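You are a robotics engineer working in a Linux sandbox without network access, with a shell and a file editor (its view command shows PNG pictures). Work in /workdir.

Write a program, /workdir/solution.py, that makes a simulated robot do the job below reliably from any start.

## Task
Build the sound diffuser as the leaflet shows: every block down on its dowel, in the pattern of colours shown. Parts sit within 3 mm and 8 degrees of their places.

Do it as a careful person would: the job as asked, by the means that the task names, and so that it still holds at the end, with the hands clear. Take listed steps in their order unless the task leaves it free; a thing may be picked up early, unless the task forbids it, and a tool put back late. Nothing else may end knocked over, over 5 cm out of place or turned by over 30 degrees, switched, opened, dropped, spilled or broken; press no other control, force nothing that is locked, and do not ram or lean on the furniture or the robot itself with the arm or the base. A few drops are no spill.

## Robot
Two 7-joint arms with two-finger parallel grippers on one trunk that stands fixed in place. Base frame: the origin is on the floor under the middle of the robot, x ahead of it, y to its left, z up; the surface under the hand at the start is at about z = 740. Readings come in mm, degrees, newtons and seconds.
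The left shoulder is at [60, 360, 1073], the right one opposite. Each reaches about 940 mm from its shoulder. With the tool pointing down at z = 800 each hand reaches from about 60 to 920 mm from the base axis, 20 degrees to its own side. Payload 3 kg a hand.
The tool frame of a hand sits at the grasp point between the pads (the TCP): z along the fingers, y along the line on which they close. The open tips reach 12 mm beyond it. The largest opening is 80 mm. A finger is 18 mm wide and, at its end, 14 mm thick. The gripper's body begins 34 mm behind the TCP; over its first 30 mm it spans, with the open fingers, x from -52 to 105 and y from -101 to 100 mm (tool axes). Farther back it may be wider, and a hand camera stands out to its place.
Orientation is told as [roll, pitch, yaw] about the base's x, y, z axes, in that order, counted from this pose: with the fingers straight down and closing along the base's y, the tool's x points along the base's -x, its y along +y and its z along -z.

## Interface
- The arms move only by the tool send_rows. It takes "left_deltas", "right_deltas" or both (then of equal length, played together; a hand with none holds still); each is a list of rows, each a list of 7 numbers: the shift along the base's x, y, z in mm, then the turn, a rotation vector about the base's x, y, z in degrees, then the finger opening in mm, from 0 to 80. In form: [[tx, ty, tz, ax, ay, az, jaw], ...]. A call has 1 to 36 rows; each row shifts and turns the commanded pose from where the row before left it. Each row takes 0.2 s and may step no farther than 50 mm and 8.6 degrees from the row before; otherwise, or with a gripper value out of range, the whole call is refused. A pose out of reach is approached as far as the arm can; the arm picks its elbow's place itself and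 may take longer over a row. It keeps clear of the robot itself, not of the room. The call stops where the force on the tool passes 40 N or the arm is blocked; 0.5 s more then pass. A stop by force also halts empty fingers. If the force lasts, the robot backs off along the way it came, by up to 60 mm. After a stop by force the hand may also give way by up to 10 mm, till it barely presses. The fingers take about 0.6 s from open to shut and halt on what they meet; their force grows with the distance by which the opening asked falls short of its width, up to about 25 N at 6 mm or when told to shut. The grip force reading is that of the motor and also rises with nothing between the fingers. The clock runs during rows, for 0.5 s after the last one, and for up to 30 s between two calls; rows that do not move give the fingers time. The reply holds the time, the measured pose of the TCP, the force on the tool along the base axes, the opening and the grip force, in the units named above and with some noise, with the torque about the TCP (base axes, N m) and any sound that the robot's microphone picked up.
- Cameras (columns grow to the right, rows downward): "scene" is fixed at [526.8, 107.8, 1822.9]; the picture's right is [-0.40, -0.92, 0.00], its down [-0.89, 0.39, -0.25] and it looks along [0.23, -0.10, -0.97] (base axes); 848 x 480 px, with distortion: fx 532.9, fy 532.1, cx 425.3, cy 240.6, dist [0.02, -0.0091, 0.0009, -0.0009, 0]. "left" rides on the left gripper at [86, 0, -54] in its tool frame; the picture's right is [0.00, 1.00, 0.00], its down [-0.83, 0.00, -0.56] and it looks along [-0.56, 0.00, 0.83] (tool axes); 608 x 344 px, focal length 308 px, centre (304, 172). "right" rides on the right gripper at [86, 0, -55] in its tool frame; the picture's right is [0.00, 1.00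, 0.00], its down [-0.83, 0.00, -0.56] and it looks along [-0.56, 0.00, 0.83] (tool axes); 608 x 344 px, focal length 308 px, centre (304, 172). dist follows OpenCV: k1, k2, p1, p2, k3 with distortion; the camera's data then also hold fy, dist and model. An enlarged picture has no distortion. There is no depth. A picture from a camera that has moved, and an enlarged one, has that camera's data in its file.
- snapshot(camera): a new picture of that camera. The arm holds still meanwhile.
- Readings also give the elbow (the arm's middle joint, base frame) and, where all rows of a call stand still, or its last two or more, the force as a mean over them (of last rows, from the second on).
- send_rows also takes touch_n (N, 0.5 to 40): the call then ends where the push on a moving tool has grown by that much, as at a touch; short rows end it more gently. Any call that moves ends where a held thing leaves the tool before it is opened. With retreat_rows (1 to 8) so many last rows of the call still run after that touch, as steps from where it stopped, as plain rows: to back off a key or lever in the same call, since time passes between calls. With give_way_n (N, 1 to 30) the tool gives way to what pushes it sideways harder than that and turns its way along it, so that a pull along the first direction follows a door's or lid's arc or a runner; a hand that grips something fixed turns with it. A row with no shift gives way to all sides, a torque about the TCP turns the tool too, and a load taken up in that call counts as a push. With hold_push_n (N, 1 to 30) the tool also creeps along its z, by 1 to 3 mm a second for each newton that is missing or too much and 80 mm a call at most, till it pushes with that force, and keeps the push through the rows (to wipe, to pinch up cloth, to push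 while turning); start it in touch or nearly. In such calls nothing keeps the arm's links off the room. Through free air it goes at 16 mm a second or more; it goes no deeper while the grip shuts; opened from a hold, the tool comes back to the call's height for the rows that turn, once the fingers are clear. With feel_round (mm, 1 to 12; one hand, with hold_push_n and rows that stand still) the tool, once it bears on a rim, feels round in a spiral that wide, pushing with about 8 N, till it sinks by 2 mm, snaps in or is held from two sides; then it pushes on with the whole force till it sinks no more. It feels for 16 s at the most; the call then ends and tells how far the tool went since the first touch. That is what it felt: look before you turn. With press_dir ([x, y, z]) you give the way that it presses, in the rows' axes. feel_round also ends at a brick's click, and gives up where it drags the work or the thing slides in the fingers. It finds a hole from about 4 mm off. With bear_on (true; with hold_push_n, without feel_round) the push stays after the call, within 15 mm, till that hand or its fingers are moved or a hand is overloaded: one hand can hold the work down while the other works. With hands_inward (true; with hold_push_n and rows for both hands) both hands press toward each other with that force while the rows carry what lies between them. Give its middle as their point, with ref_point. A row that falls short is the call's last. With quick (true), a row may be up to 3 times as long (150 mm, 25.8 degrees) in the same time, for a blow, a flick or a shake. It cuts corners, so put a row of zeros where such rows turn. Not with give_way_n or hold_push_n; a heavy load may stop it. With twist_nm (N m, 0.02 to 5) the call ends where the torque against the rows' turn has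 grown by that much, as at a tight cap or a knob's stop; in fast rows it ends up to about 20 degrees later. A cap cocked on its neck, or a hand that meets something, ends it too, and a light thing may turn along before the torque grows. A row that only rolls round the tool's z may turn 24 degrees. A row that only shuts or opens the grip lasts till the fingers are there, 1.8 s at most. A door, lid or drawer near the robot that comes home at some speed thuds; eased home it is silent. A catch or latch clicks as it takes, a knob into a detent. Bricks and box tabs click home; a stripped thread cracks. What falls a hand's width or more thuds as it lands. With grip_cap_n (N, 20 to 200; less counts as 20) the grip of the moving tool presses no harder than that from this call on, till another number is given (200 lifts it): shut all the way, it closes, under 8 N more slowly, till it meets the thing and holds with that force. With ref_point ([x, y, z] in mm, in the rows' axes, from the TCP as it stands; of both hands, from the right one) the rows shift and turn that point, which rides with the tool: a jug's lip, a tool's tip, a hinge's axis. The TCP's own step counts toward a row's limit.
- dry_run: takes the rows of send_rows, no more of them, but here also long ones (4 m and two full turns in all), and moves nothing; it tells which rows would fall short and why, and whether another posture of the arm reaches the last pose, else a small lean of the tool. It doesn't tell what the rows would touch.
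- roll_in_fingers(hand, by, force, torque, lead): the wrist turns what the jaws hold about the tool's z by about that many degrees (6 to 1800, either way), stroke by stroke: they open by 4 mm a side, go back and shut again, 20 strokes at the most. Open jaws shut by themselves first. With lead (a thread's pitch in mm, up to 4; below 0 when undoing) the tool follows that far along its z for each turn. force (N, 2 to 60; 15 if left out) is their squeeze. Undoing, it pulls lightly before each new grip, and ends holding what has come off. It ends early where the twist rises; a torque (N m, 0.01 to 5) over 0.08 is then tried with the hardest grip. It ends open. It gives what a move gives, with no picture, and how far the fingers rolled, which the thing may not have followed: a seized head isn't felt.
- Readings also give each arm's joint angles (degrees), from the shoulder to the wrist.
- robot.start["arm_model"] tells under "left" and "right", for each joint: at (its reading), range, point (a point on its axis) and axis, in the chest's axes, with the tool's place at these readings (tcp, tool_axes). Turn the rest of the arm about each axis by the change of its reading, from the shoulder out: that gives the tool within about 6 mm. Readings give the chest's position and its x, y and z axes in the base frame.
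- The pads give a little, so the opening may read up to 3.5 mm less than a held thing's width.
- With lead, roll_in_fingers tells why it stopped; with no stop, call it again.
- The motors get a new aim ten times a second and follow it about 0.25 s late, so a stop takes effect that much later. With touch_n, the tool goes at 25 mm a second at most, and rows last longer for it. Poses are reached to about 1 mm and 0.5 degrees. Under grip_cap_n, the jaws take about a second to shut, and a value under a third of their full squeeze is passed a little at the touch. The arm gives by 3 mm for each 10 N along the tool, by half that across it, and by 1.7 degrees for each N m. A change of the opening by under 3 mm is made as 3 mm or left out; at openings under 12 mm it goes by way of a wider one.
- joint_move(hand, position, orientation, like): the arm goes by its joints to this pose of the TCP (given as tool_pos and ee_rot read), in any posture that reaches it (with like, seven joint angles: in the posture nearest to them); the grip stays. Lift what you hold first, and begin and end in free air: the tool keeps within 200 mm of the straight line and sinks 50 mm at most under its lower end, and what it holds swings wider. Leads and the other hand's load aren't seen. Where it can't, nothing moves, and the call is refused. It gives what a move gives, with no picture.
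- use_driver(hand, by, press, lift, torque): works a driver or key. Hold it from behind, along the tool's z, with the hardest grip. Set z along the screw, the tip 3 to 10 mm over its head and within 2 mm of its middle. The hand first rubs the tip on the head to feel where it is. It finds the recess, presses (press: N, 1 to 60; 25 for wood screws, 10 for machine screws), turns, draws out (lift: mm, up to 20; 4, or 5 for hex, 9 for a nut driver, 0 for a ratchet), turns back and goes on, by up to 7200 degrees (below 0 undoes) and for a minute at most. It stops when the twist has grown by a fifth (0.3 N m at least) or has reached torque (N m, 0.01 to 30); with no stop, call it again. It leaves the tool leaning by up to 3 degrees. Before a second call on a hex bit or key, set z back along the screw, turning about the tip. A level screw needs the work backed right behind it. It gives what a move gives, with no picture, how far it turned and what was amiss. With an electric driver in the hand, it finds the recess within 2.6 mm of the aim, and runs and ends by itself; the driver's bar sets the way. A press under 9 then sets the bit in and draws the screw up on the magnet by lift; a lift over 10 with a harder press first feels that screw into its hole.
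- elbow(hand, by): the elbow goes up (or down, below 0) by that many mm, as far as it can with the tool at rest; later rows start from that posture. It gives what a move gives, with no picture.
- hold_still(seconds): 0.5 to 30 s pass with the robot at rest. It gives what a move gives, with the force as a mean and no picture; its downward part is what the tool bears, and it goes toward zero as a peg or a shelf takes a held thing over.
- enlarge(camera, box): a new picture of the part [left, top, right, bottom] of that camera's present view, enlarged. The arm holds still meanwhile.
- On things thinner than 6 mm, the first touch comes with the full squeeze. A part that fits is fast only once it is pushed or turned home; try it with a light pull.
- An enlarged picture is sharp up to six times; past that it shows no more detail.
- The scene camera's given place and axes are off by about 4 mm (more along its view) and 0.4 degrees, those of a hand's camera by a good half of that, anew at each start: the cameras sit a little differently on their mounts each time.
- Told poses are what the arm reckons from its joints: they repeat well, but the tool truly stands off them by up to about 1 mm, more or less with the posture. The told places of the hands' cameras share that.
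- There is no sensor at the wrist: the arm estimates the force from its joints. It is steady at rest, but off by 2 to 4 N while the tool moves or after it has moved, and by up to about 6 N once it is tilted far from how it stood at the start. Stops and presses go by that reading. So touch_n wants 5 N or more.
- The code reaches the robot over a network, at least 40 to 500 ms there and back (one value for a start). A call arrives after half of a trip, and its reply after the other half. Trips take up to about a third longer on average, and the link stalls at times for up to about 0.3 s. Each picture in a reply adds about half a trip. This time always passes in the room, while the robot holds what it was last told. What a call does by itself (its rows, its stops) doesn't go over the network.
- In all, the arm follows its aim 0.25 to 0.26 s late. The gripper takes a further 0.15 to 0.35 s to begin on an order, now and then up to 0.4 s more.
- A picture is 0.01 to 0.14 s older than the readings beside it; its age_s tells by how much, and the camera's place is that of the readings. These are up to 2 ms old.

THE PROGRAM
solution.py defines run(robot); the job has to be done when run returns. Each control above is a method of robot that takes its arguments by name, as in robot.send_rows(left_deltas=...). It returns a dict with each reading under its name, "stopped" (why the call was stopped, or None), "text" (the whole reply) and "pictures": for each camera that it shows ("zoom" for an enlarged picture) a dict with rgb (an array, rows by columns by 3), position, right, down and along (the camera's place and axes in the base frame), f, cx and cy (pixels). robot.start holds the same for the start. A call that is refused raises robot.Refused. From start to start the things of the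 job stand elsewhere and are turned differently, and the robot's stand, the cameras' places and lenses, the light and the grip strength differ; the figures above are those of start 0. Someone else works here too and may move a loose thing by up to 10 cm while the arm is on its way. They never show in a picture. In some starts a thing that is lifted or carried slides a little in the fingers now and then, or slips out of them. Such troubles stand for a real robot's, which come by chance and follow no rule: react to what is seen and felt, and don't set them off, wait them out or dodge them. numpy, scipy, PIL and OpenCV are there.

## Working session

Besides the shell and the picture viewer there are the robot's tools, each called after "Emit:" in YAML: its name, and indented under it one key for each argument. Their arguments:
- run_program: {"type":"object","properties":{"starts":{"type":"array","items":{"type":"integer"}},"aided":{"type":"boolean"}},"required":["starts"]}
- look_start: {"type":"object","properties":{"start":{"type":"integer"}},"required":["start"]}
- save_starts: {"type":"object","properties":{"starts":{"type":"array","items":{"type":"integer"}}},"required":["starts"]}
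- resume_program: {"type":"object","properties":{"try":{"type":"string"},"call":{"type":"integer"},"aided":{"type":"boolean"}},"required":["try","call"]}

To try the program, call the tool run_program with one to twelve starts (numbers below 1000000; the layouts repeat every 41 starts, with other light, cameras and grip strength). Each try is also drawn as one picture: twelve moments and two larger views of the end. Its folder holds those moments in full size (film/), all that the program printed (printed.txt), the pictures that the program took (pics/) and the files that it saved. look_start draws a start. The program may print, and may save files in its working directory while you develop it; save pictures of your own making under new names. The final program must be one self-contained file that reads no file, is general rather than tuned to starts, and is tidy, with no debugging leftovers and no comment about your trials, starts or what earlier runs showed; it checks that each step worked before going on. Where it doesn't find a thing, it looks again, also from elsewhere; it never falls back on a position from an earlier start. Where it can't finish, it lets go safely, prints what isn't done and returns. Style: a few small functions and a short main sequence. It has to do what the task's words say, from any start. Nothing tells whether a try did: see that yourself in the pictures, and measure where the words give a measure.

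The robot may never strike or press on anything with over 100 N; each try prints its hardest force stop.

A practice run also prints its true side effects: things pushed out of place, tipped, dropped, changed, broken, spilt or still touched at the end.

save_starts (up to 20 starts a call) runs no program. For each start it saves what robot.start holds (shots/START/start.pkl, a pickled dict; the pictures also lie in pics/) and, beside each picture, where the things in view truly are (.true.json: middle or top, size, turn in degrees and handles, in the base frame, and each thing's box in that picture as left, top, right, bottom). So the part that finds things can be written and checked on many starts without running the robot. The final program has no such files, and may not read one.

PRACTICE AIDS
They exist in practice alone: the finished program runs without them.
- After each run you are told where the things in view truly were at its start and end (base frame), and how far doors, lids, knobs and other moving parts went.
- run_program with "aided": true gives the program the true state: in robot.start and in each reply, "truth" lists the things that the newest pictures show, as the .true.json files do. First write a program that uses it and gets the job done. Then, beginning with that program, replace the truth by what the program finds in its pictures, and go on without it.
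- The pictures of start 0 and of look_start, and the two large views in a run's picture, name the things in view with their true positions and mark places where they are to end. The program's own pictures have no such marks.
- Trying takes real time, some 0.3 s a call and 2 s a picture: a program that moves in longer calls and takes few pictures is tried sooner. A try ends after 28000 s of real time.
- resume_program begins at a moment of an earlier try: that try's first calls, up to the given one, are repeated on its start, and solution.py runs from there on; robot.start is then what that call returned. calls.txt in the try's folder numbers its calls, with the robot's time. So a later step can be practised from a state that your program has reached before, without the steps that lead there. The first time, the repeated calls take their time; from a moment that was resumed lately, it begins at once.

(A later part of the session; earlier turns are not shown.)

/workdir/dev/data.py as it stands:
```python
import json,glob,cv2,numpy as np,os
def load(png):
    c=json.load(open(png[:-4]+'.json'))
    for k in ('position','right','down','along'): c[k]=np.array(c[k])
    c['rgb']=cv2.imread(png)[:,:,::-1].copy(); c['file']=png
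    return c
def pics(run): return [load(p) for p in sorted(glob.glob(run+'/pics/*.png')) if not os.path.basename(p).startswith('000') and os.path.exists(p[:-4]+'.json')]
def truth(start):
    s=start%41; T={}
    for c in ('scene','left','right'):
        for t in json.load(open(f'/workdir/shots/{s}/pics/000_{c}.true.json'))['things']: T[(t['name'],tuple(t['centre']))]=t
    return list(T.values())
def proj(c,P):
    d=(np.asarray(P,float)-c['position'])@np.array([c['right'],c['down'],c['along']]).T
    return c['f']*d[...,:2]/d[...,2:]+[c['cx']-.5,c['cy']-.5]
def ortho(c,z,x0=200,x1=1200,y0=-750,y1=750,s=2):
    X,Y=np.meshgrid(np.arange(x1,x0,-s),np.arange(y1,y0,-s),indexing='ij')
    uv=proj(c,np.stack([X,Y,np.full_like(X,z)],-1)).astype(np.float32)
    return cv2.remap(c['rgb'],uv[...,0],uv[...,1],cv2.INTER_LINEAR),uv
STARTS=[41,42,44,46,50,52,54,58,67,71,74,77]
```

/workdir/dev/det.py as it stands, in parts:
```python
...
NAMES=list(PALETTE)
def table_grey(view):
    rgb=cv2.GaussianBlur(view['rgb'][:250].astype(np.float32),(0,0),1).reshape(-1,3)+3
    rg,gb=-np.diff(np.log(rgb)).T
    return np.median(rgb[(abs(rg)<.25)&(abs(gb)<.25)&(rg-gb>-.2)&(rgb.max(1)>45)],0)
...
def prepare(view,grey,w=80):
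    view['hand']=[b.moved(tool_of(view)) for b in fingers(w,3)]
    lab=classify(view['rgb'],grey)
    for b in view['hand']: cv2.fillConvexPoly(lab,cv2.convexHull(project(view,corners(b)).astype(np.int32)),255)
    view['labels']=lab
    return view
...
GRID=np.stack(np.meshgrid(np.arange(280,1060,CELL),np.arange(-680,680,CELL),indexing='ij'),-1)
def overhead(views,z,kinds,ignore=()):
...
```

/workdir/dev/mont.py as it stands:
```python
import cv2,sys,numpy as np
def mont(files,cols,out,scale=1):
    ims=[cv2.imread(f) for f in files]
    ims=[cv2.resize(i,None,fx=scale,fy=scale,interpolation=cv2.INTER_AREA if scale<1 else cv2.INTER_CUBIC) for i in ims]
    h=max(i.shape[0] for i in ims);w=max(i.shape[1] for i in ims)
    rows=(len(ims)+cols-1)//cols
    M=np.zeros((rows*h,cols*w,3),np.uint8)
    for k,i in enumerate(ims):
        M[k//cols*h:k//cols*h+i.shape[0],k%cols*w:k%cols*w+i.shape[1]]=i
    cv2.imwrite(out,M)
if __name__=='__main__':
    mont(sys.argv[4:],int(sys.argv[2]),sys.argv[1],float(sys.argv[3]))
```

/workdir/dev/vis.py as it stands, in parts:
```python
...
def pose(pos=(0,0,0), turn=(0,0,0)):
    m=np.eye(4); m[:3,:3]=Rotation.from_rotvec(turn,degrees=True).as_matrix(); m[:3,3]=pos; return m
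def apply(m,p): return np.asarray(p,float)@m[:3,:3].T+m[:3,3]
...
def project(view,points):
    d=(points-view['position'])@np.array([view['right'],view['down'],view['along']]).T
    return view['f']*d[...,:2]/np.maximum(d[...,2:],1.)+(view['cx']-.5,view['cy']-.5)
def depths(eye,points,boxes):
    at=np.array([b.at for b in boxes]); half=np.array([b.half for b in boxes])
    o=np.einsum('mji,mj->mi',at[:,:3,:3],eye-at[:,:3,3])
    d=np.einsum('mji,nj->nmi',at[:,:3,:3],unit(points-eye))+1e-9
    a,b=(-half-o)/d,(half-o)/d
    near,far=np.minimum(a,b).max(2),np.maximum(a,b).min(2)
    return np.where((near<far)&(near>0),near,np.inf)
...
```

View /workdir/runs/009_start115/film.png

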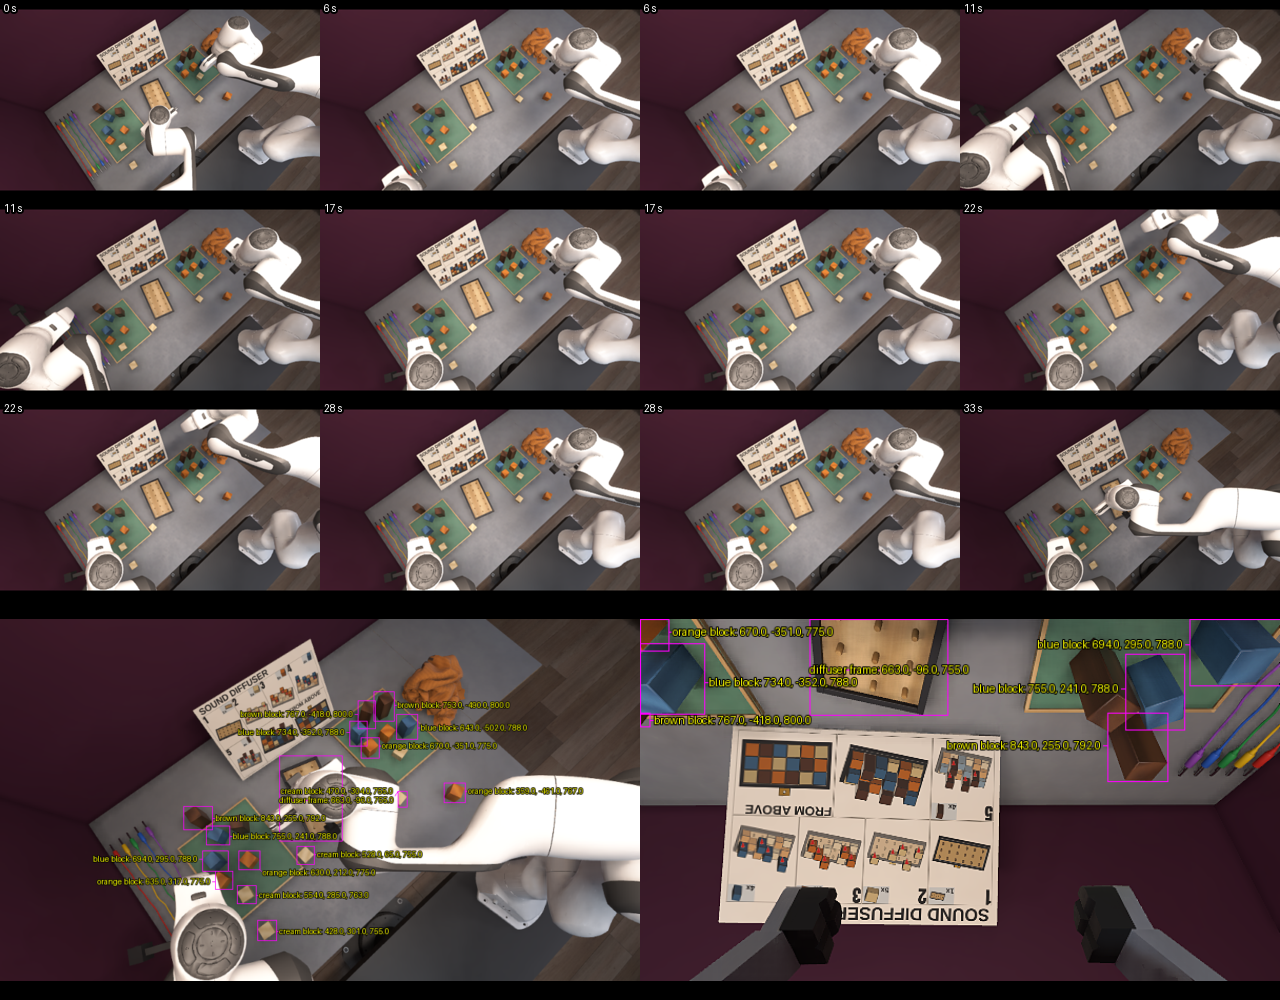

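```bash
cd /workdir
cat > dev/t_wall.py <<'EOF'
import sys,pickle; sys.path.insert(0,'dev')
from det import *
from data import *
from scipy.spatial.transform import Rotation as R
S=[82,85,89,91,94,101,106,108,110,112,115,118]
ims=[]
for s in S:
    P=pics(f'runs/009_start{s}')
    c=P[1]; prepare(c,table_grey(P[0]))
    w=overhead([c],740,['wall'])
    x=GRID[:,0,0]; y=GRID[0,:,1]
    pts=np.stack([np.full(500,850),np.arange(500,1000),np.full(500,740)],1); uv=project(c,pts).astype(int); lab=c['labels'][uv[:,1].clip(0,343),uv[:,0].clip(0,607)]==NAMES.index('wall')
    ly=500+np.argmax(np.convolve(lab,np.ones(30),'valid')>28)
    pts=np.stack([np.arange(850,1350),np.full(500,400),np.full(500,740)],1); uv=project(c,pts).astype(int); lab=c['labels'][uv[:,1].clip(0,343),uv[:,0].clip(0,607)]==NAMES.index('wall')
    lx=850+np.argmax(np.convolve(lab,np.ones(30),'valid')>28)
    T=[t for t in truth(s) if 'block' in t['name']]
    print(s,'left wall',ly,'front',lx,'max block y',max(t['centre'][1] for t in T),'x',max(t['centre'][0] for t in T))
m=pickle.load(open('shots/33/start.pkl','rb'))['arm_model']['left']
def fk(q):
    M=np.eye(4); out=[]
    for a,p,ax,qq in zip(m['at'],m['point'],m['axis'],q):
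        out.append(apply(M,p)+(0,0,1073)); M=M@pose(p)@pose(turn=np.array(ax)*(qq-a))@pose(-np.array(p))
    return np.array(out).round()
for q in ([34.1,-47.2,-21.5,144.3,-37.0,56.9,-132.5],[27.7,-39.4,-17.4,141.1,-33.2,71.9,-93.1],[44.6,-30.2,-25.4,132.7,-35.0,74.1,-82.2]): print(fk(q)[2:].tolist())
EOF
python3 dev/t_wall.py; python3 dev/mont.py view/m1.png 3 0.85 $(ls runs/009_start112/pics/*.png | grep -v 000_) $(ls runs/009_start115/pics/*.png | grep -v 000_ | head -3)
```

```text
82 left wall 607 front 850 max block y 376.0 x 899.0
85 left wall 705 front 850 max block y 469.0 x 885.0
89 left wall 658 front 850 max block y 419.0 x 873.0
91 left wall 608 front 850 max block y 373.0 x 879.0
94 left wall 759 front 850 max block y 464.0 x 871.0
101 left wall 756 front 850 max block y 519.0 x 870.0
106 left wall 713 front 850 max block y 465.0 x 871.0
108 left wall 604 front 850 max block y 369.0 x 886.0
110 left wall 713 front 850 max block y 463.0 x 888.0
112 left wall 755 front 850 max block y 516.0 x 853.0
115 left wall 558 front 1080 max block y 317.0 x 843.0
118 left wall 762 front 850 max block y 519.0 x 858.0
[[-132.0, 490.0, 1288.0], [-72.0, 486.0, 1344.0], [301.0, 362.0, 1364.0], [301.0, 362.0, 1364.0], [422.0, 331.0, 1305.0]]
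[[-118.0, 453.0, 1317.0], [-52.0, 447.0, 1367.0], [328.0, 350.0, 1361.0], [328.0, 350.0, 1361.0], [431.0, 349.0, 1268.0]]
[[-53.0, 472.0, 1346.0], [18.0, 452.0, 1384.0], [379.0, 299.0, 1365.0], [379.0, 299.0, 1365.0], [475.0, 286.0, 1265.0]]
```

View /workdir/view/m1.png

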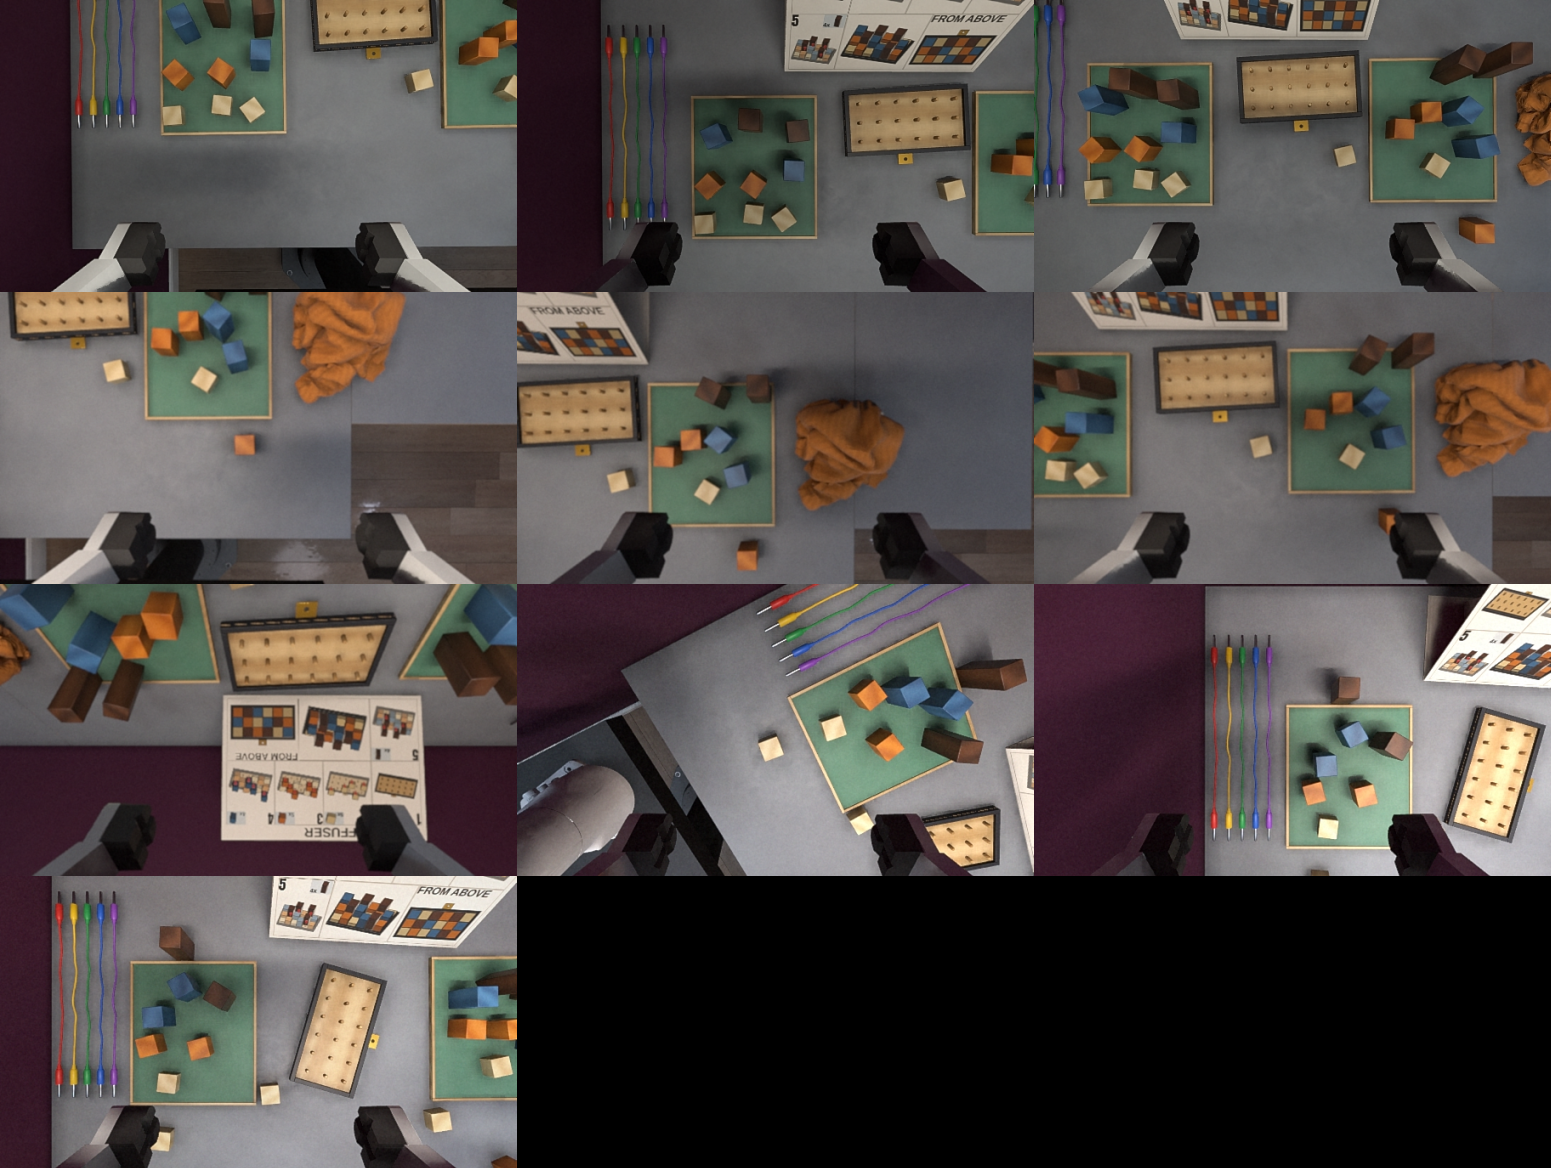

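```bash
mkdir -p /workdir/src && cd /workdir && cat > src/a_geometry.py <<'EOF'
"""Builds the sound diffuser: reads the leaflet, then sets each block on its dowel.

Everything is modelled as boxes in the base frame (mm, degrees). A hand's frame has its
origin at the TCP, z back up the fingers, y along their closing line and the camera at -x.
"""
import itertools
from dataclasses import dataclass, field, replace

import cv2
import numpy as np
from numpy.linalg import inv, norm
from scipy.spatial.transform import Rotation

TABLE, TRAY_FLOOR = 740., 748.
WIDTH = 40.
HEIGHT = {'cream': 30., 'orange': 55., 'blue': 80., 'brown': 105.}  # in the leaflet's order
ROWS, COLUMNS, PITCH = 3, 6, 41.2
FRAME_HALF, RIM = np.array([134., 72.2]), 10.
FLOOR_TOP, RIM_TOP, DOWEL_TOP = 15., 22.5, 31.  # above the table
CELLS = list(itertools.product(range(ROWS), range(COLUMNS)))  # row 0 is at the hanger

# Colours against the table's grey: means and spreads of log R/G, log G/B, log brightness.
PALETTE = {
    'table': ((0, -.02, -.1), (.05, .07, .45)),
    'rim': ((.02, -.03, -1.1), (.08, .1, .35)),
    'paper': ((.04, .06, .55), (.05, .05, .2)),
    'felt': ((-.27, .17, -.1), (.08, .08, .4)),
    'wall': ((.75, -.45, -1.), (.15, .15, .4)),
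    'brass': ((.28, 1.1, .3), (.09, .35, .45)),
    'cream': ((.16, .27, .35), (.07, .08, .38)),
    'orange': ((.56, .76, .25), (.09, .22, .45)),
    'blue': ((-.32, -.28, -.25), (.13, .08, .45)),
    'brown': ((.38, .27, -.7), (.1, .12, .4))}
UNSEEN = 255
MAP_STEP = 3.
MAP = np.stack(np.meshgrid(np.arange(270, 1050, MAP_STEP), np.arange(-690, 690, MAP_STEP),
                           indexing='ij'), -1)


class Setback(Exception):
    """A step did not work out; the table has to be looked over again."""


def require(condition, trouble):
    if not condition:
        raise Setback(trouble)


# ---------------------------------------------------------------- geometry

def pose(position=(0, 0, 0), angles=(0, 0, 0)):
    matrix = np.eye(4)
    matrix[:3, :3] = Rotation.from_euler('xyz', angles, degrees=True).as_matrix()
    matrix[:3, 3] = position
    return matrix


def turned(yaw):
    return pose(angles=(0, 0, yaw))


def raised(at, height):
    return pose((0, 0, height)) @ at


def angles_of(at):
    return Rotation.from_matrix(at[..., :3, :3]).as_euler('xyz', degrees=True)


def apply(at, points):
    return np.asarray(points, float) @ at[:3, :3].T + at[:3, 3]


def unit(vectors):
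    return vectors / norm(vectors, axis=-1, keepdims=True)


@dataclass(eq=False)
class Box:
    kind: str
    at: np.ndarray
    half: np.ndarray
    radius: float = 0.

    @property
    def centre(self):
        return self.at[:3, 3]

    @property
    def corners(self):
        return apply(self.at, np.array(list(itertools.product((-1, 1), repeat=3))) * self.half)


def span(kind, corner, opposite, radius=0.):
    corner, opposite = np.array(corner, float), np.array(opposite, float)
    return Box(kind, pose((corner + opposite) / 2), abs(opposite - corner) / 2, radius)


def moved(boxes, motion):
    return [replace(box, at=motion @ box.at) for box in boxes]


def block_at(colour, at):
    return Box(colour, at, np.array([WIDTH, WIDTH, HEIGHT[colour]]) / 2, 1.)


def cell_pose(cell, height):
    row, column = cell
    return pose(((column - (COLUMNS - 1) / 2) * PITCH, ((ROWS - 1) / 2 - row) * PITCH, height))


def seat(cell, colour):
    return cell_pose(cell, FLOOR_TOP + HEIGHT[colour] / 2)


def frame_boxes(placed):
    """The frame, hanger at +y, with the blocks that are in it."""
    a, b = FRAME_HALF
    boxes = [span('floor', (RIM - a, RIM - b, 8), (a - RIM, b - RIM, FLOOR_TOP))]
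    for s in (-1, 1):
        boxes += [span('rim', (-a, s * (b - RIM), 3), (a, s * b, RIM_TOP), .3),
                  span('rim', (s * (a - RIM), -b, 3), (s * a, b, RIM_TOP), .3)]
    for cell in CELLS:
        boxes.append(block_at(placed[cell], seat(cell, placed[cell])) if cell in placed else
                     Box('dowel', cell_pose(cell, DOWEL_TOP - 10), np.array([4, 4, 10.]), 3.99))
    return boxes


def finger_boxes(opening, margin=0.):
    return [span('hand', (-10 - margin, s * (opening / 2 - margin), low - margin),
                 (10 + margin, s * (opening / 2 + thick + margin), high))
            for s in (-1, 1) for low, high, thick in ((-12, 5, 14), (5, 15, 20), (15, 34, 26))]


def hand_boxes(opening):
    return finger_boxes(opening) + [span('hand', (-22, -102, 33), (22, 102, 115)),
                                    span('hand', (28, -17, 43), (55, 17, 88)),
                                    span('hand', (-110, -16, 46), (-28, 16, 95)),
                                    span('hand', (-55, -55, 95), (55, 55, 300))]


def gaps(poses, parts, obstacles):
    """Clearance [pose, obstacle] of a body whose parts lie along its own axes."""
    at = inv(poses)[:, None] @ np.array([box.at for box in obstacles])
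    axes, half = at[..., :3, :3], np.array([box.half for box in obstacles])
    spread = np.einsum('nmij,mj->nmi', abs(axes), half)
    found = []
    for part in parts:
        offset = at[..., :3, 3] - part.centre
        theirs = abs(np.einsum('nmji,nmj->nmi', axes, offset)) - half - part.half @ abs(axes)
        found.append(np.maximum(abs(offset) - part.half - spread, theirs).max(2))
    return np.min(found, 0)


EOF
cat > src/b_pictures.py <<'EOF'
# ---------------------------------------------------------------- pictures

def camera_pose(picture):
    at = np.eye(4)
    at[:3] = np.array([picture[key] for key in ('right', 'down', 'along', 'position')]).T
    return at


def table_grey(rgb):
    pixels = cv2.GaussianBlur(rgb[:250].astype(np.float32), (0, 0), 1).reshape(-1, 3) + 3
    red, blue = -np.diff(np.log(pixels)).T
    plain = (abs(red) < .25) & (abs(blue) < .25) & (red - blue > -.2) & (pixels.max(1) > 45)
    return np.median(pixels[plain], 0)


def colour_costs(rgb, grey):
    log = np.log((rgb + 3) / grey)
    tone = np.concatenate([-np.diff(log), log.max(-1, keepdims=True)], -1)
    return {name: (((tone - mean) / spread) ** 2).sum(-1) + 2 * np.log(spread).sum()
            for name, (mean, spread) in PALETTE.items()}


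class View:
    """A hand camera's picture, with its geometry and a colour name for each pixel."""

    def __init__(self, picture, camera, hand, opening, grey):
        self.hand, self.eye, self.focal, self.grey = hand, camera[:3, 3], picture['f'], grey
        lens = [[self.focal, 0, picture['cx'] - .5], [0, self.focal, picture['cy'] - .5], [0, 0, 1]]
        self.matrix = lens @ inv(camera)[:3]
        self.fingers = moved(finger_boxes(opening, 2), hand)
        self.rgb = cv2.GaussianBlur(picture['rgb'].astype(np.float32), (0, 0), .7)
        log = np.log(self.rgb + 25)
        self.contrast = 2 * log - log.mean(2, keepdims=True)
        costs = colour_costs(cv2.GaussianBlur(self.rgb, (0, 0), .7), grey)
        self.labels = np.argmin(list(costs.values()), 0).astype(np.uint8)
        for box in self.fingers:
            cv2.fillConvexPoly(self.labels, self.silhouette(box), UNSEEN)

    def project(self, points):
        image = points @ self.matrix[:, :3].T + self.matrix[:, 3]
        return image[..., :2] / np.maximum(image[..., 2:], 1)

    def rays(self, pixels):
        return unit(np.insert(pixels, 2, 1, -1) @ inv(self.matrix[:, :3]).T)

    def silhouette(self, box):
        return cv2.convexHull(self.project(box.corners).round().astype(np.int32))

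    def shows(self, kinds):
        return np.isin(self.labels, [list(PALETTE).index(kind) for kind in kinds])

    def inside(self, pixels):
        return ((pixels > 4) & (pixels < np.array(self.labels.shape[::-1]) - 5)).all(-1)


def ray_depths(eye, points, boxes):
    """How far from the eye the ray to each point enters each box."""
    at, half = np.array([box.at for box in boxes]), np.array([box.half for box in boxes])
    start = np.einsum('mji,mj->mi', at[:, :3, :3], eye - at[:, :3, 3])
    way = np.einsum('mji,nj->nmi', at[:, :3, :3], unit(points - eye)) + 1e-9
    a, b = (-half - start) / way, (half - start) / way
    near, far = np.minimum(a, b).max(2), np.maximum(a, b).min(2)
    return np.where((near < far) & (near > 0), near, np.inf)


def outline(box, view):
    """Points and outward normals along the silhouette of a box with rounded edges."""
    eye, core = apply(inv(box.at), view.eye), box.half - box.radius
    step = 4 * norm(eye) / view.focal
    points, normals = [np.zeros((0, 3))], [np.zeros((0, 3))]
    for k, s, t in itertools.product(range(3), (-1, 1), (-1, 1)):
        i, j = (k + 1) % 3, (k + 2) % 3
        if (s * eye[i] > core[i]) != (t * eye[j] > core[j]):
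            normal, edge = np.zeros(3), np.zeros((int(2 * core[k] / step), 3))
            normal[[i, j]] = eye[j] - t * core[j], s * core[i] - eye[i]
            normal = unit(normal) * np.sign(s * normal[i] + t * normal[j])
            edge[:, [i, j]] = s * core[i], t * core[j]
            edge[:, k] = (np.arange(len(edge)) - (len(edge) - 1) / 2) * step
            points.append(edge + normal * box.radius)
            normals.append(np.tile(normal, (len(edge), 1)))
    return apply(box.at, np.vstack(points)), np.vstack(normals) @ box.at[:3, :3].T


def visible_outline(view, parts, others):
    """The outline points of the parts that stand out against something else."""
    outlines = [outline(box, view) for box in parts]
    owner = np.repeat(np.arange(len(parts)), [len(points) for points, _ in outlines])
    points, normals = map(np.vstack, zip(*outlines))
    boxes = parts + others + view.fingers
    kinds = np.array([box.kind for box in boxes])
    depth = norm(points - view.eye, axis=1)
    aside = normals * (2.5 * depth / view.focal)[:, None]
    inner, outer = (ray_depths(view.eye, points + s * aside, boxes) for s in (-1, 1))
    outer[np.arange(len(points)), owner] = np.inf
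    distinct = (kinds[outer.argmin(1)] != kinds[owner]) | np.isinf(outer.min(1))
    keep = (inner.argmin(1) == owner) & (outer.min(1) > depth - 4) & distinct
    keep &= view.inside(view.project(points))
    return points[keep], normals[keep]


def edge_profiles(view, points, normals, reach):
    """Direction across the outline at each point, and the contrast there by half pixels."""
    pixels = view.project(points)
    along = unit(view.project(points + .1 * np.cross(normals, unit(points - view.eye))) - pixels)
    across = along[:, ::-1] * (1, -1)
    line = pixels[:, None] + np.arange(-reach - 1, reach + 1.1, .5)[:, None] * across[:, None]
    colours = sum(cv2.remap(view.contrast, (line + t * along[:, None]).astype(np.float32), None,
                            cv2.INTER_LINEAR, borderMode=cv2.BORDER_REPLICATE) for t in (-2, 0, 2))
    return across, norm(colours[:, 4:] - colours[:, :-4], axis=2) / 3


def coarse_step(slopes, profiles, reach):
    """Random search for the step that brings the most outline points on to edges."""
    soft = cv2.GaussianBlur(profiles / (profiles + .15), (0, 0), 2, sigmaY=.01)
    random, step = np.random.default_rng(0), np.zeros(6)
    for spread in (1, .4, .15):
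        tries = np.vstack([step, step + random.normal(size=(1500, 6)) * spread])
        index = np.clip(np.rint(2 * (slopes @ tries.T + reach)).astype(int), 0, 4 * reach)
        scores = np.take_along_axis(soft, index, 1).mean(0) - .004 * (tries ** 2).sum(1)
        step = tries[scores.argmax()]
    return step


def fine_step(slopes, profiles, reach, so_far):
    """Robust least squares on the strongest edges; also the share of points that lie on one."""
    index = np.clip(profiles.argmax(1), 1, profiles.shape[1] - 2)
    a, b, c = (profiles[np.arange(len(index)), index + k] for k in (-1, 0, 1))
    offset = (index + np.clip((a - c) / (2 * (a - 2 * b + c) - 1e-9), -.5, .5)) / 2 - reach
    strength, step = b * (b >= np.maximum(a, c)), np.zeros(6)
    for scale in (reach / 2, reach / 3, .5, .5):
        weight = 4 * strength ** 2 / (strength ** 2 + .01)
        weighted = slopes.T * weight / (1 + ((offset - slopes @ step) / scale) ** 2) ** 2
        step = np.linalg.solve(weighted @ slopes + np.eye(6), weighted @ offset - so_far)
    return step, np.mean((strength > .05) & (abs(offset - slopes @ step) < 1))


def fit(views, parts, at, doubt, others=(), reach=10):
    """Pose of a body, guessed as `at` give or take `doubt`, and how well its edges match."""
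    change, support = np.zeros(6), 0.

    def posed(units):
        return at @ pose(*(units * doubt).reshape(2, 3))

    for stage, search in enumerate((reach, 4, 2, 2)):
        now, slopes, profiles = posed(change), [], []
        nudges = [posed(change + .01 * axis) @ inv(now) for axis in np.eye(6)]
        for view in views:
            points, normals = visible_outline(view, moved(parts, now), list(others))
            if len(points):
                across, profile = edge_profiles(view, points, normals, search)
                shifts = [view.project(apply(n, points)) - view.project(points) for n in nudges]
                slopes.append(100 * (shifts * across).sum(2).T)
                profiles.append(profile)
        if sum(map(len, slopes)) < 12:
            return at, 0.
        if stage == 0:
            step = coarse_step(np.vstack(slopes), np.vstack(profiles), search)
        else:
            step, support = fine_step(np.vstack(slopes), np.vstack(profiles), search, change)
        change = change + step
    return posed(change), support


EOF
cat > dev/env.py <<'EOF'
import glob,sys,pickle,time
sys.path.insert(0,'/workdir/dev')
exec(compile(''.join(open(f).read() for f in sorted(glob.glob('/workdir/src/[a-y]_*.py'))),'/workdir/dev/_all.py','exec'))
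open('/workdir/dev/_all.py','w').write(''.join(open(f).read() for f in sorted(glob.glob('/workdir/src/[a-y]_*.py'))))
from data import load,pics,truth
np.set_printoptions(precision=2,suppress=True,linewidth=200)
def mount_of(s,side):
    d=pickle.load(open(f'/workdir/shots/{s}/start.pkl','rb'))
    return inv(pose(d[side+'_tool_pos'],d[side+'_ee_rot']))@camera_pose(d['pictures'][side]),d['pictures'][side]
def draw(view,p,col=(0,255,0),k=2,im=None,gamma=.7):
    if im is None: im=cv2.resize((255*(view.rgb[:,:,::-1]/255)**gamma).astype(np.uint8),None,fx=k,fy=k,interpolation=cv2.INTER_CUBIC)
    for u in view.project(p): cv2.circle(im,tuple(np.round((u+.5)*k*8-4).astype(int).tolist()),8,col,-1,cv2.LINE_AA,3)
    return im
EOF
cat > dev/t_pad.py <<'EOF'
from env import *
V=[];M=[]
for s in range(40):
    for side in ('left','right'):
        m,p=mount_of(s,side); M.append(np.r_[m[:3,3],angles_of(m),p['f']])
        v=View(p,m,np.eye(4),80,table_grey(p['rgb'])); v.fingers=[]; V.append(v)
print(np.mean(M,0),np.std(M,0))
def pads(g): return [span('pad',(g[0],s*g[2],g[4]),(g[1],s*g[3],g[5]),.3) for s in (-1,1)]
g=np.array([-9,9,41,51,-11,5.])
for it in range(6):
    A=[];r=[];X=[];S=[]
    for v in V:
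        at,sup=fit([v],pads(g),np.eye(4),np.array([2,2,2,0,0,0]),reach=20); X.append(at[:3,3]); S.append(sup)
        loc=pads(g); rows=[]
        for k,b in enumerate(loc):
            p,n=visible_outline(v,moved([b],at),[]); ac,G=edge_profiles(v,p,n,3)
            i=G.argmax(1); d=i/2-3; st=G.max(1); fr=(apply(inv(at),p)-b.centre)/b.half
            J=[]
            for e in np.eye(6):
                b2=pads(g+.01*e)[k]; J.append(((v.project(apply(at,b2.centre+fr*b2.half))-v.project(p))*ac).sum(1)*100)
            w=np.sqrt(st**2/(st**2+.01))/(1+(d/1.5)**2)
            A.append(np.array(J).T*w[:,None]); r.append(d*w)
    A=np.vstack(A); dg=np.linalg.solve(A.T@A+np.eye(6)*20,A.T@np.concatenate(r)); X=np.array(X); mx=np.median(X,0)
    print(g,'mean',X.mean(0),'sd',X.std(0),'sup',np.percentile(S,[0,10,50]))
    g=g+dg+[mx[0],mx[0],0,0,mx[2],mx[2]]
ims=[]
for v in V[:6]:
    at,sup=fit([v],pads(g),np.eye(4),np.array([2,2,2,0,0,0]),reach=20)
    im=draw(v,visible_outline(v,moved(pads(g),at),[])[0],k=3); ims.append(np.hstack([im[735:,250:620],im[735:,1200:1570]]))
cv2.imwrite('/workdir/view/m1.png',np.vstack([np.hstack(ims[i:i+2]) for i in (0,2,4)]))
EOF
cd dev && time python3 t_pad.py
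```

```text
[-85.68  -0.06  54.31 145.78   0.    90.   307.6 ] [0.51 0.5  0.73 0.05 0.06 0.06 0.  ]
[ -9.   9.  41.  51. -11.   5.] mean [ 1.93 -0.12 -1.74] sd [1.7  1.69 2.12] sup [0.31 0.47 0.6 ]
[ -6.98  10.73  41.09  51.05 -12.93   3.22] mean [ 0.33 -0.06 -0.38] sd [1.94 1.53 2.31] sup [0.29 0.54 0.64]
[ -6.29  11.21  41.12  51.08 -13.11   3.12] mean [-0.36 -0.07 -0.16] sd [1.85 1.54 2.45] sup [0.45 0.59 0.66]
[ -6.24  11.16  41.14  51.1  -13.18   3.11] mean [-0.34 -0.07 -0.28] sd [1.85 1.54 2.28] sup [0.29 0.55 0.67]
[ -6.2   11.12  41.15  51.13 -13.28   3.03] mean [-0.33 -0.07 -0.2 ] sd [1.85 1.54 2.25] sup [0.29 0.54 0.66]
[ -6.18  11.08  41.15  51.15 -13.3    3.01] mean [-0.32 -0.07 -0.19] sd [1.85 1.54 2.31] sup [0.27 0.54 0.67]
real	0m41.139s
user	0m29.546s
sys	0m11.595s
```

View /workdir/view/m1.png

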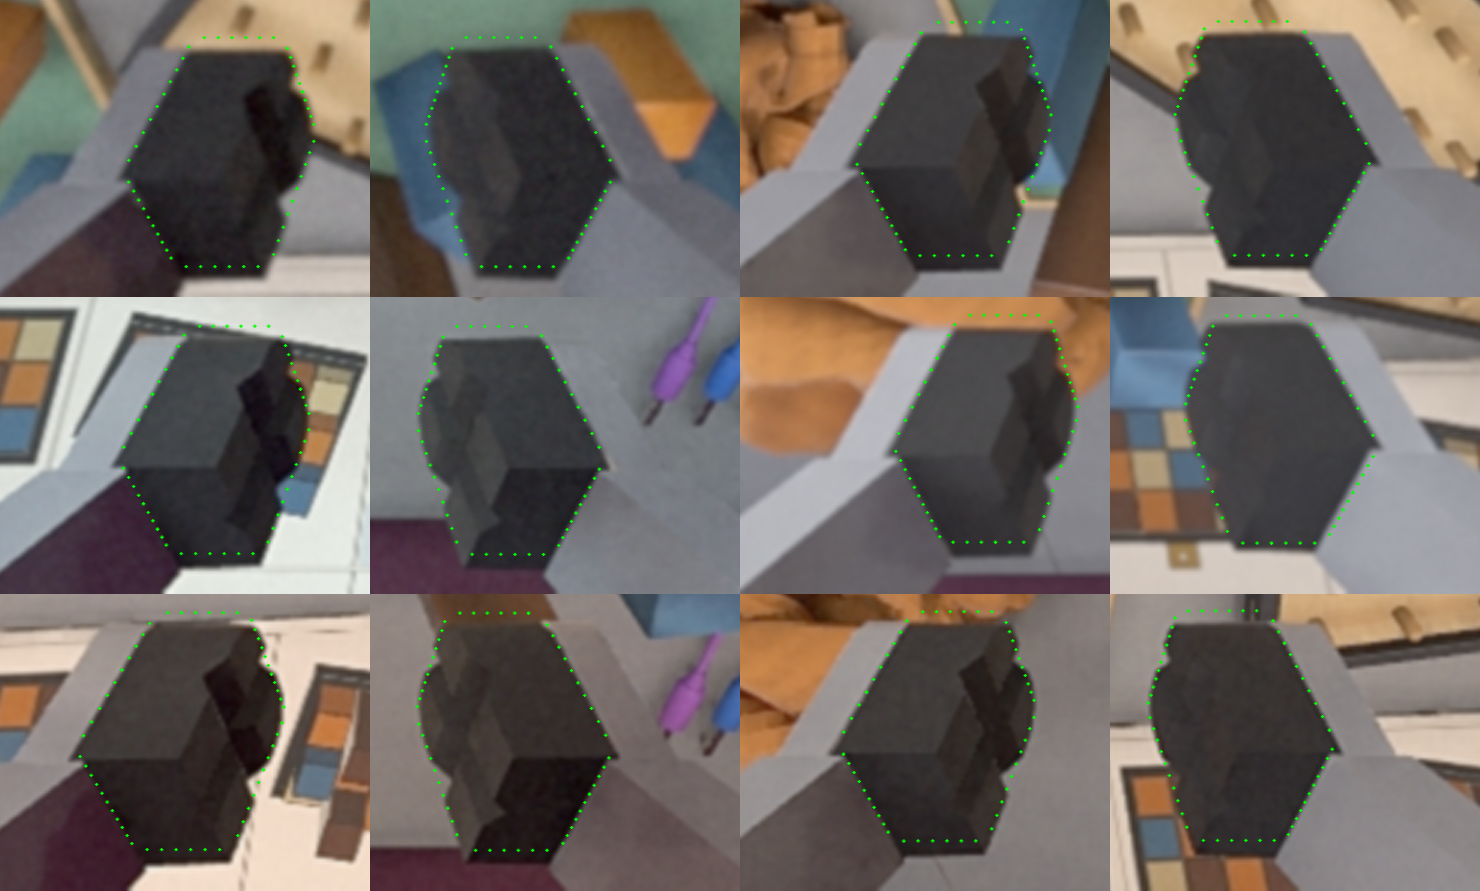

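```bash
cd /workdir/dev && sed -i 's/g=np.array(\[-9,9,41,51,-11,5.\])/g=np.array([-7.5,10.5,42.3,51.5,-11.3,4.6])/; s/edge_profiles(v,p,n,3)/edge_profiles(v,p,n,4)/; s/d=i\/2-3/d=i\/2-4/; s/(1+(d\/1.5)\*\*2)/(1+(d\/(4 if it<3 else 1))**2)/; s/range(6):/range(8):/; s/mx=np.median(X,0)/mx=np.mean(X,0)/' t_pad.py && python3 t_pad.py
```

```text
[-85.68  -0.06  54.31 145.78   0.    90.   307.6 ] [0.51 0.5  0.73 0.05 0.06 0.06 0.  ]
[ -7.5  10.5  42.3  51.5 -11.3   4.6] mean [ 1.58 -0.19 -1.78] sd [1.72 1.59 2.11] sup [0.38 0.42 0.46]
[ -5.55  12.41  42.02  51.72 -13.36   2.72] mean [-0.03 -0.03 -0.44] sd [1.8  1.62 2.46] sup [0.39 0.48 0.57]
[ -5.11  12.72  41.89  51.9  -13.95   2.25] mean [-0.22 -0.07 -0.15] sd [1.88 1.57 2.48] sup [0.39 0.54 0.62]
[ -4.89  12.82  41.88  52.02 -14.15   2.12] mean [-0.25 -0.07 -0.26] sd [1.88 1.57 2.37] sup [0.28 0.54 0.64]
[ -5.05  12.47  41.84  52.07 -14.46   1.82] mean [-0.03 -0.07 -0.02] sd [1.89 1.57 2.4 ] sup [0.31 0.55 0.66]
[ -4.97  12.33  41.8   52.13 -14.5    1.76] mean [-0.01 -0.06  0.04] sd [1.89 1.57 2.34] sup [0.29 0.56 0.66]
[ -4.91  12.24  41.78  52.17 -14.48   1.78] mean [-0.01 -0.06 -0.  ] sd [1.89 1.57 2.36] sup [0.33 0.59 0.67]
[ -4.82  12.15  41.74  52.22 -14.48   1.73] mean [-0.01 -0.06 -0.02] sd [1.89 1.57 2.37] sup [0.35 0.58 0.67]
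```

View /workdir/view/m1.png

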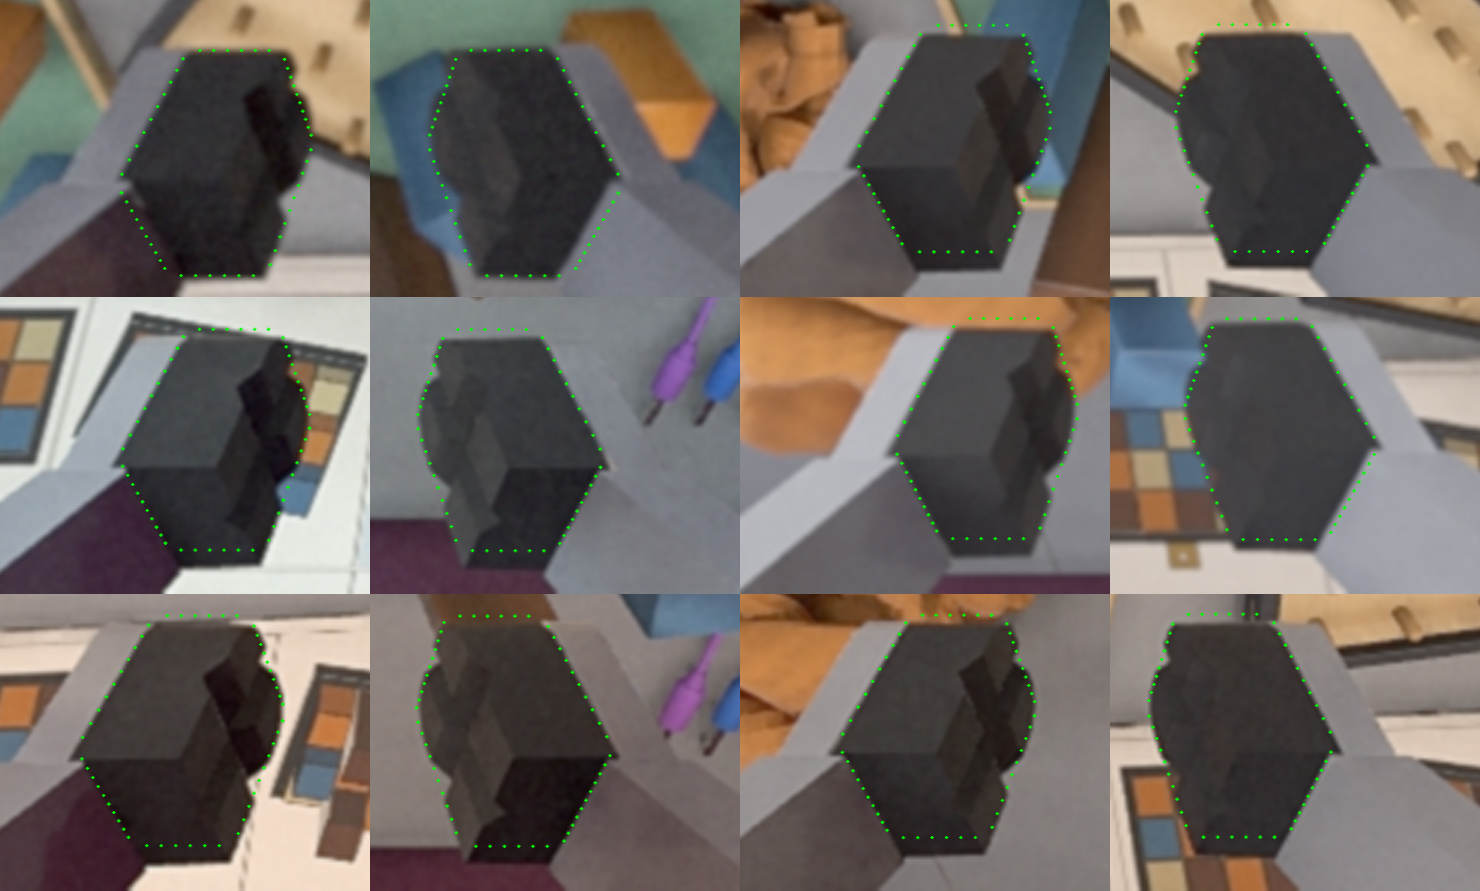

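```bash
cd /workdir/dev && cat > t_pad.py <<'EOF'
from env import *
V=[];M=[]
for s in range(40):
    for side in ('left','right'):
        m,p=mount_of(s,side)
        v=View(p,m,np.eye(4),80,table_grey(p['rgb'])); v.fingers=[]; V.append(v)
def pads(g): return [span('pad',(g[0],-g[2],g[3]),(g[1],g[2],g[4]),.1)]
g=np.array([-8,10,51.5,-11,4.5])
D=np.array([2,2,2,0,0,0])
# one-off: shape from two half-length boxes
def pads(g): return [span('pad',(g[0],s*43,g[3]),(g[1],s*g[2],g[4]),.1) for s in (-1,1)]
MASK=lambda at:[]
import __main__
def vo(v,g,at,k):
    p,n=visible_outline(v,moved([pads(g)[k]],at),[]); keep=abs(apply(inv(at),p)[:,1])>43.5
    return p[keep],n[keep]
old=visible_outline
X=np.zeros((len(V),3))
for it in range(9):
    A=[];r=[];S=[];R=[]
    for iv,v in enumerate(V):
        for sub in range(2):
            at=pose(X[iv]); Js=[];Jx=[];ds=[];ws=[];GG=[]
            reach=20 if it==0 and sub==0 else 4
            for k,b in enumerate(pads(g)):
                p,n=vo(v,g,at,k); ac,G=edge_profiles(v,p,n,reach); GG.append(G)
                i=G.argmax(1); d=i/2-reach; st=G.max(1); fr=(apply(inv(at),p)-b.centre)/b.half
                Js.append(np.array([((v.project(apply(at,b2.centre+fr*b2.half))-v.project(p))*ac).sum(1)*100 for b2 in [pads(g+.01*e)[k] for e in np.eye(5)]]).T)
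                Jx.append(np.array([((v.project(p+.01*e)-v.project(p))*ac).sum(1)*100 for e in np.eye(3)]).T)
                ds.append(d); ws.append(np.sqrt(st**2/(st**2+.01))/(1+(d/(4 if it<4 else 1.5))**2))
            Js,Jx,d,w=np.vstack(Js),np.vstack(Jx),np.concatenate(ds),np.concatenate(ws)
            if reach==20: X[iv]=coarse_step(np.c_[Jx*2,0*Jx],np.vstack(GG),20)[:3]*2; continue
            a=Jx*w[:,None]; dx=np.linalg.solve(a.T@a+np.eye(3)*.1,a.T@(d*w)); X[iv]+=dx
        Q=np.linalg.qr(a)[0]; b=Js*w[:,None]; A.append(b-Q@(Q.T@b)); r.append(d*w-Q@(Q.T@(d*w))); S.append(np.mean(abs(d)<1))
    A=np.vstack(A); dg=np.linalg.solve(A.T@A+np.eye(5)*30,A.T@np.concatenate(r)); mx=X.mean(0)
    print(g,'mean',mx,'sd',X.std(0),'sup',np.percentile(S,[0,10,50]))
    g=g+dg+[mx[0],mx[0],0,mx[2],mx[2]]; X-=mx*(1,0,1)
ims=[]
for v,x in zip(V[:6],X):
    im=draw(v,np.vstack([vo(v,g,pose(x),k)[0] for k in (0,1)]),k=3); ims.append(np.hstack([im[735:,250:620],im[735:,1200:1570]]))
cv2.imwrite('/workdir/view/m1.png',np.vstack([np.hstack(ims[i:i+2]) for i in (0,2,4)]))
np.save('/workdir/dev/padX.npy',X); print(np.corrcoef(X.T))
EOF
python3 t_pad.py
```

```text
[ -8.   10.   51.5 -11.    4.5] mean [ 1.75 -0.21 -1.52] sd [1.76 1.55 2.01] sup [0.17 0.27 0.43]
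[ -7.02  12.51  51.36 -12.09   2.56] mean [ 0.23 -0.2   0.32] sd [1.76 1.53 2.07] sup [0.27 0.54 0.9 ]
[ -6.89  12.84  51.33 -11.74   2.84] mean [ 0.02 -0.2   0.04] sd [1.75 1.53 2.07] sup [0.31 0.53 0.92]
[ -6.87  12.87  51.33 -11.68   2.87] mean [-0.   -0.2   0.01] sd [1.75 1.53 2.07] sup [0.3  0.53 0.92]
[ -6.87  12.87  51.33 -11.67   2.88] mean [ 0.   -0.19  0.  ] sd [1.75 1.53 2.06] sup [0.31 0.53 0.92]
[ -6.88  12.88  51.33 -11.68   2.89] mean [ 0.   -0.19 -0.  ] sd [1.75 1.53 2.06] sup [0.42 0.53 0.92]
[ -6.88  12.89  51.32 -11.68   2.89] mean [ 0.   -0.19 -0.  ] sd [1.75 1.53 2.06] sup [0.42 0.53 0.92]
[ -6.88  12.89  51.32 -11.69   2.89] mean [ 0.   -0.19 -0.  ] sd [1.75 1.53 2.07] sup [0.42 0.53 0.92]
[ -6.88  12.89  51.32 -11.69   2.89] mean [-0.   -0.19 -0.  ] sd [1.75 1.53 2.07] sup [0.42 0.53 0.92]
[[ 1.   -0.01  0.06]
 [-0.01  1.   -0.12]
 [ 0.06 -0.12  1.  ]]
```

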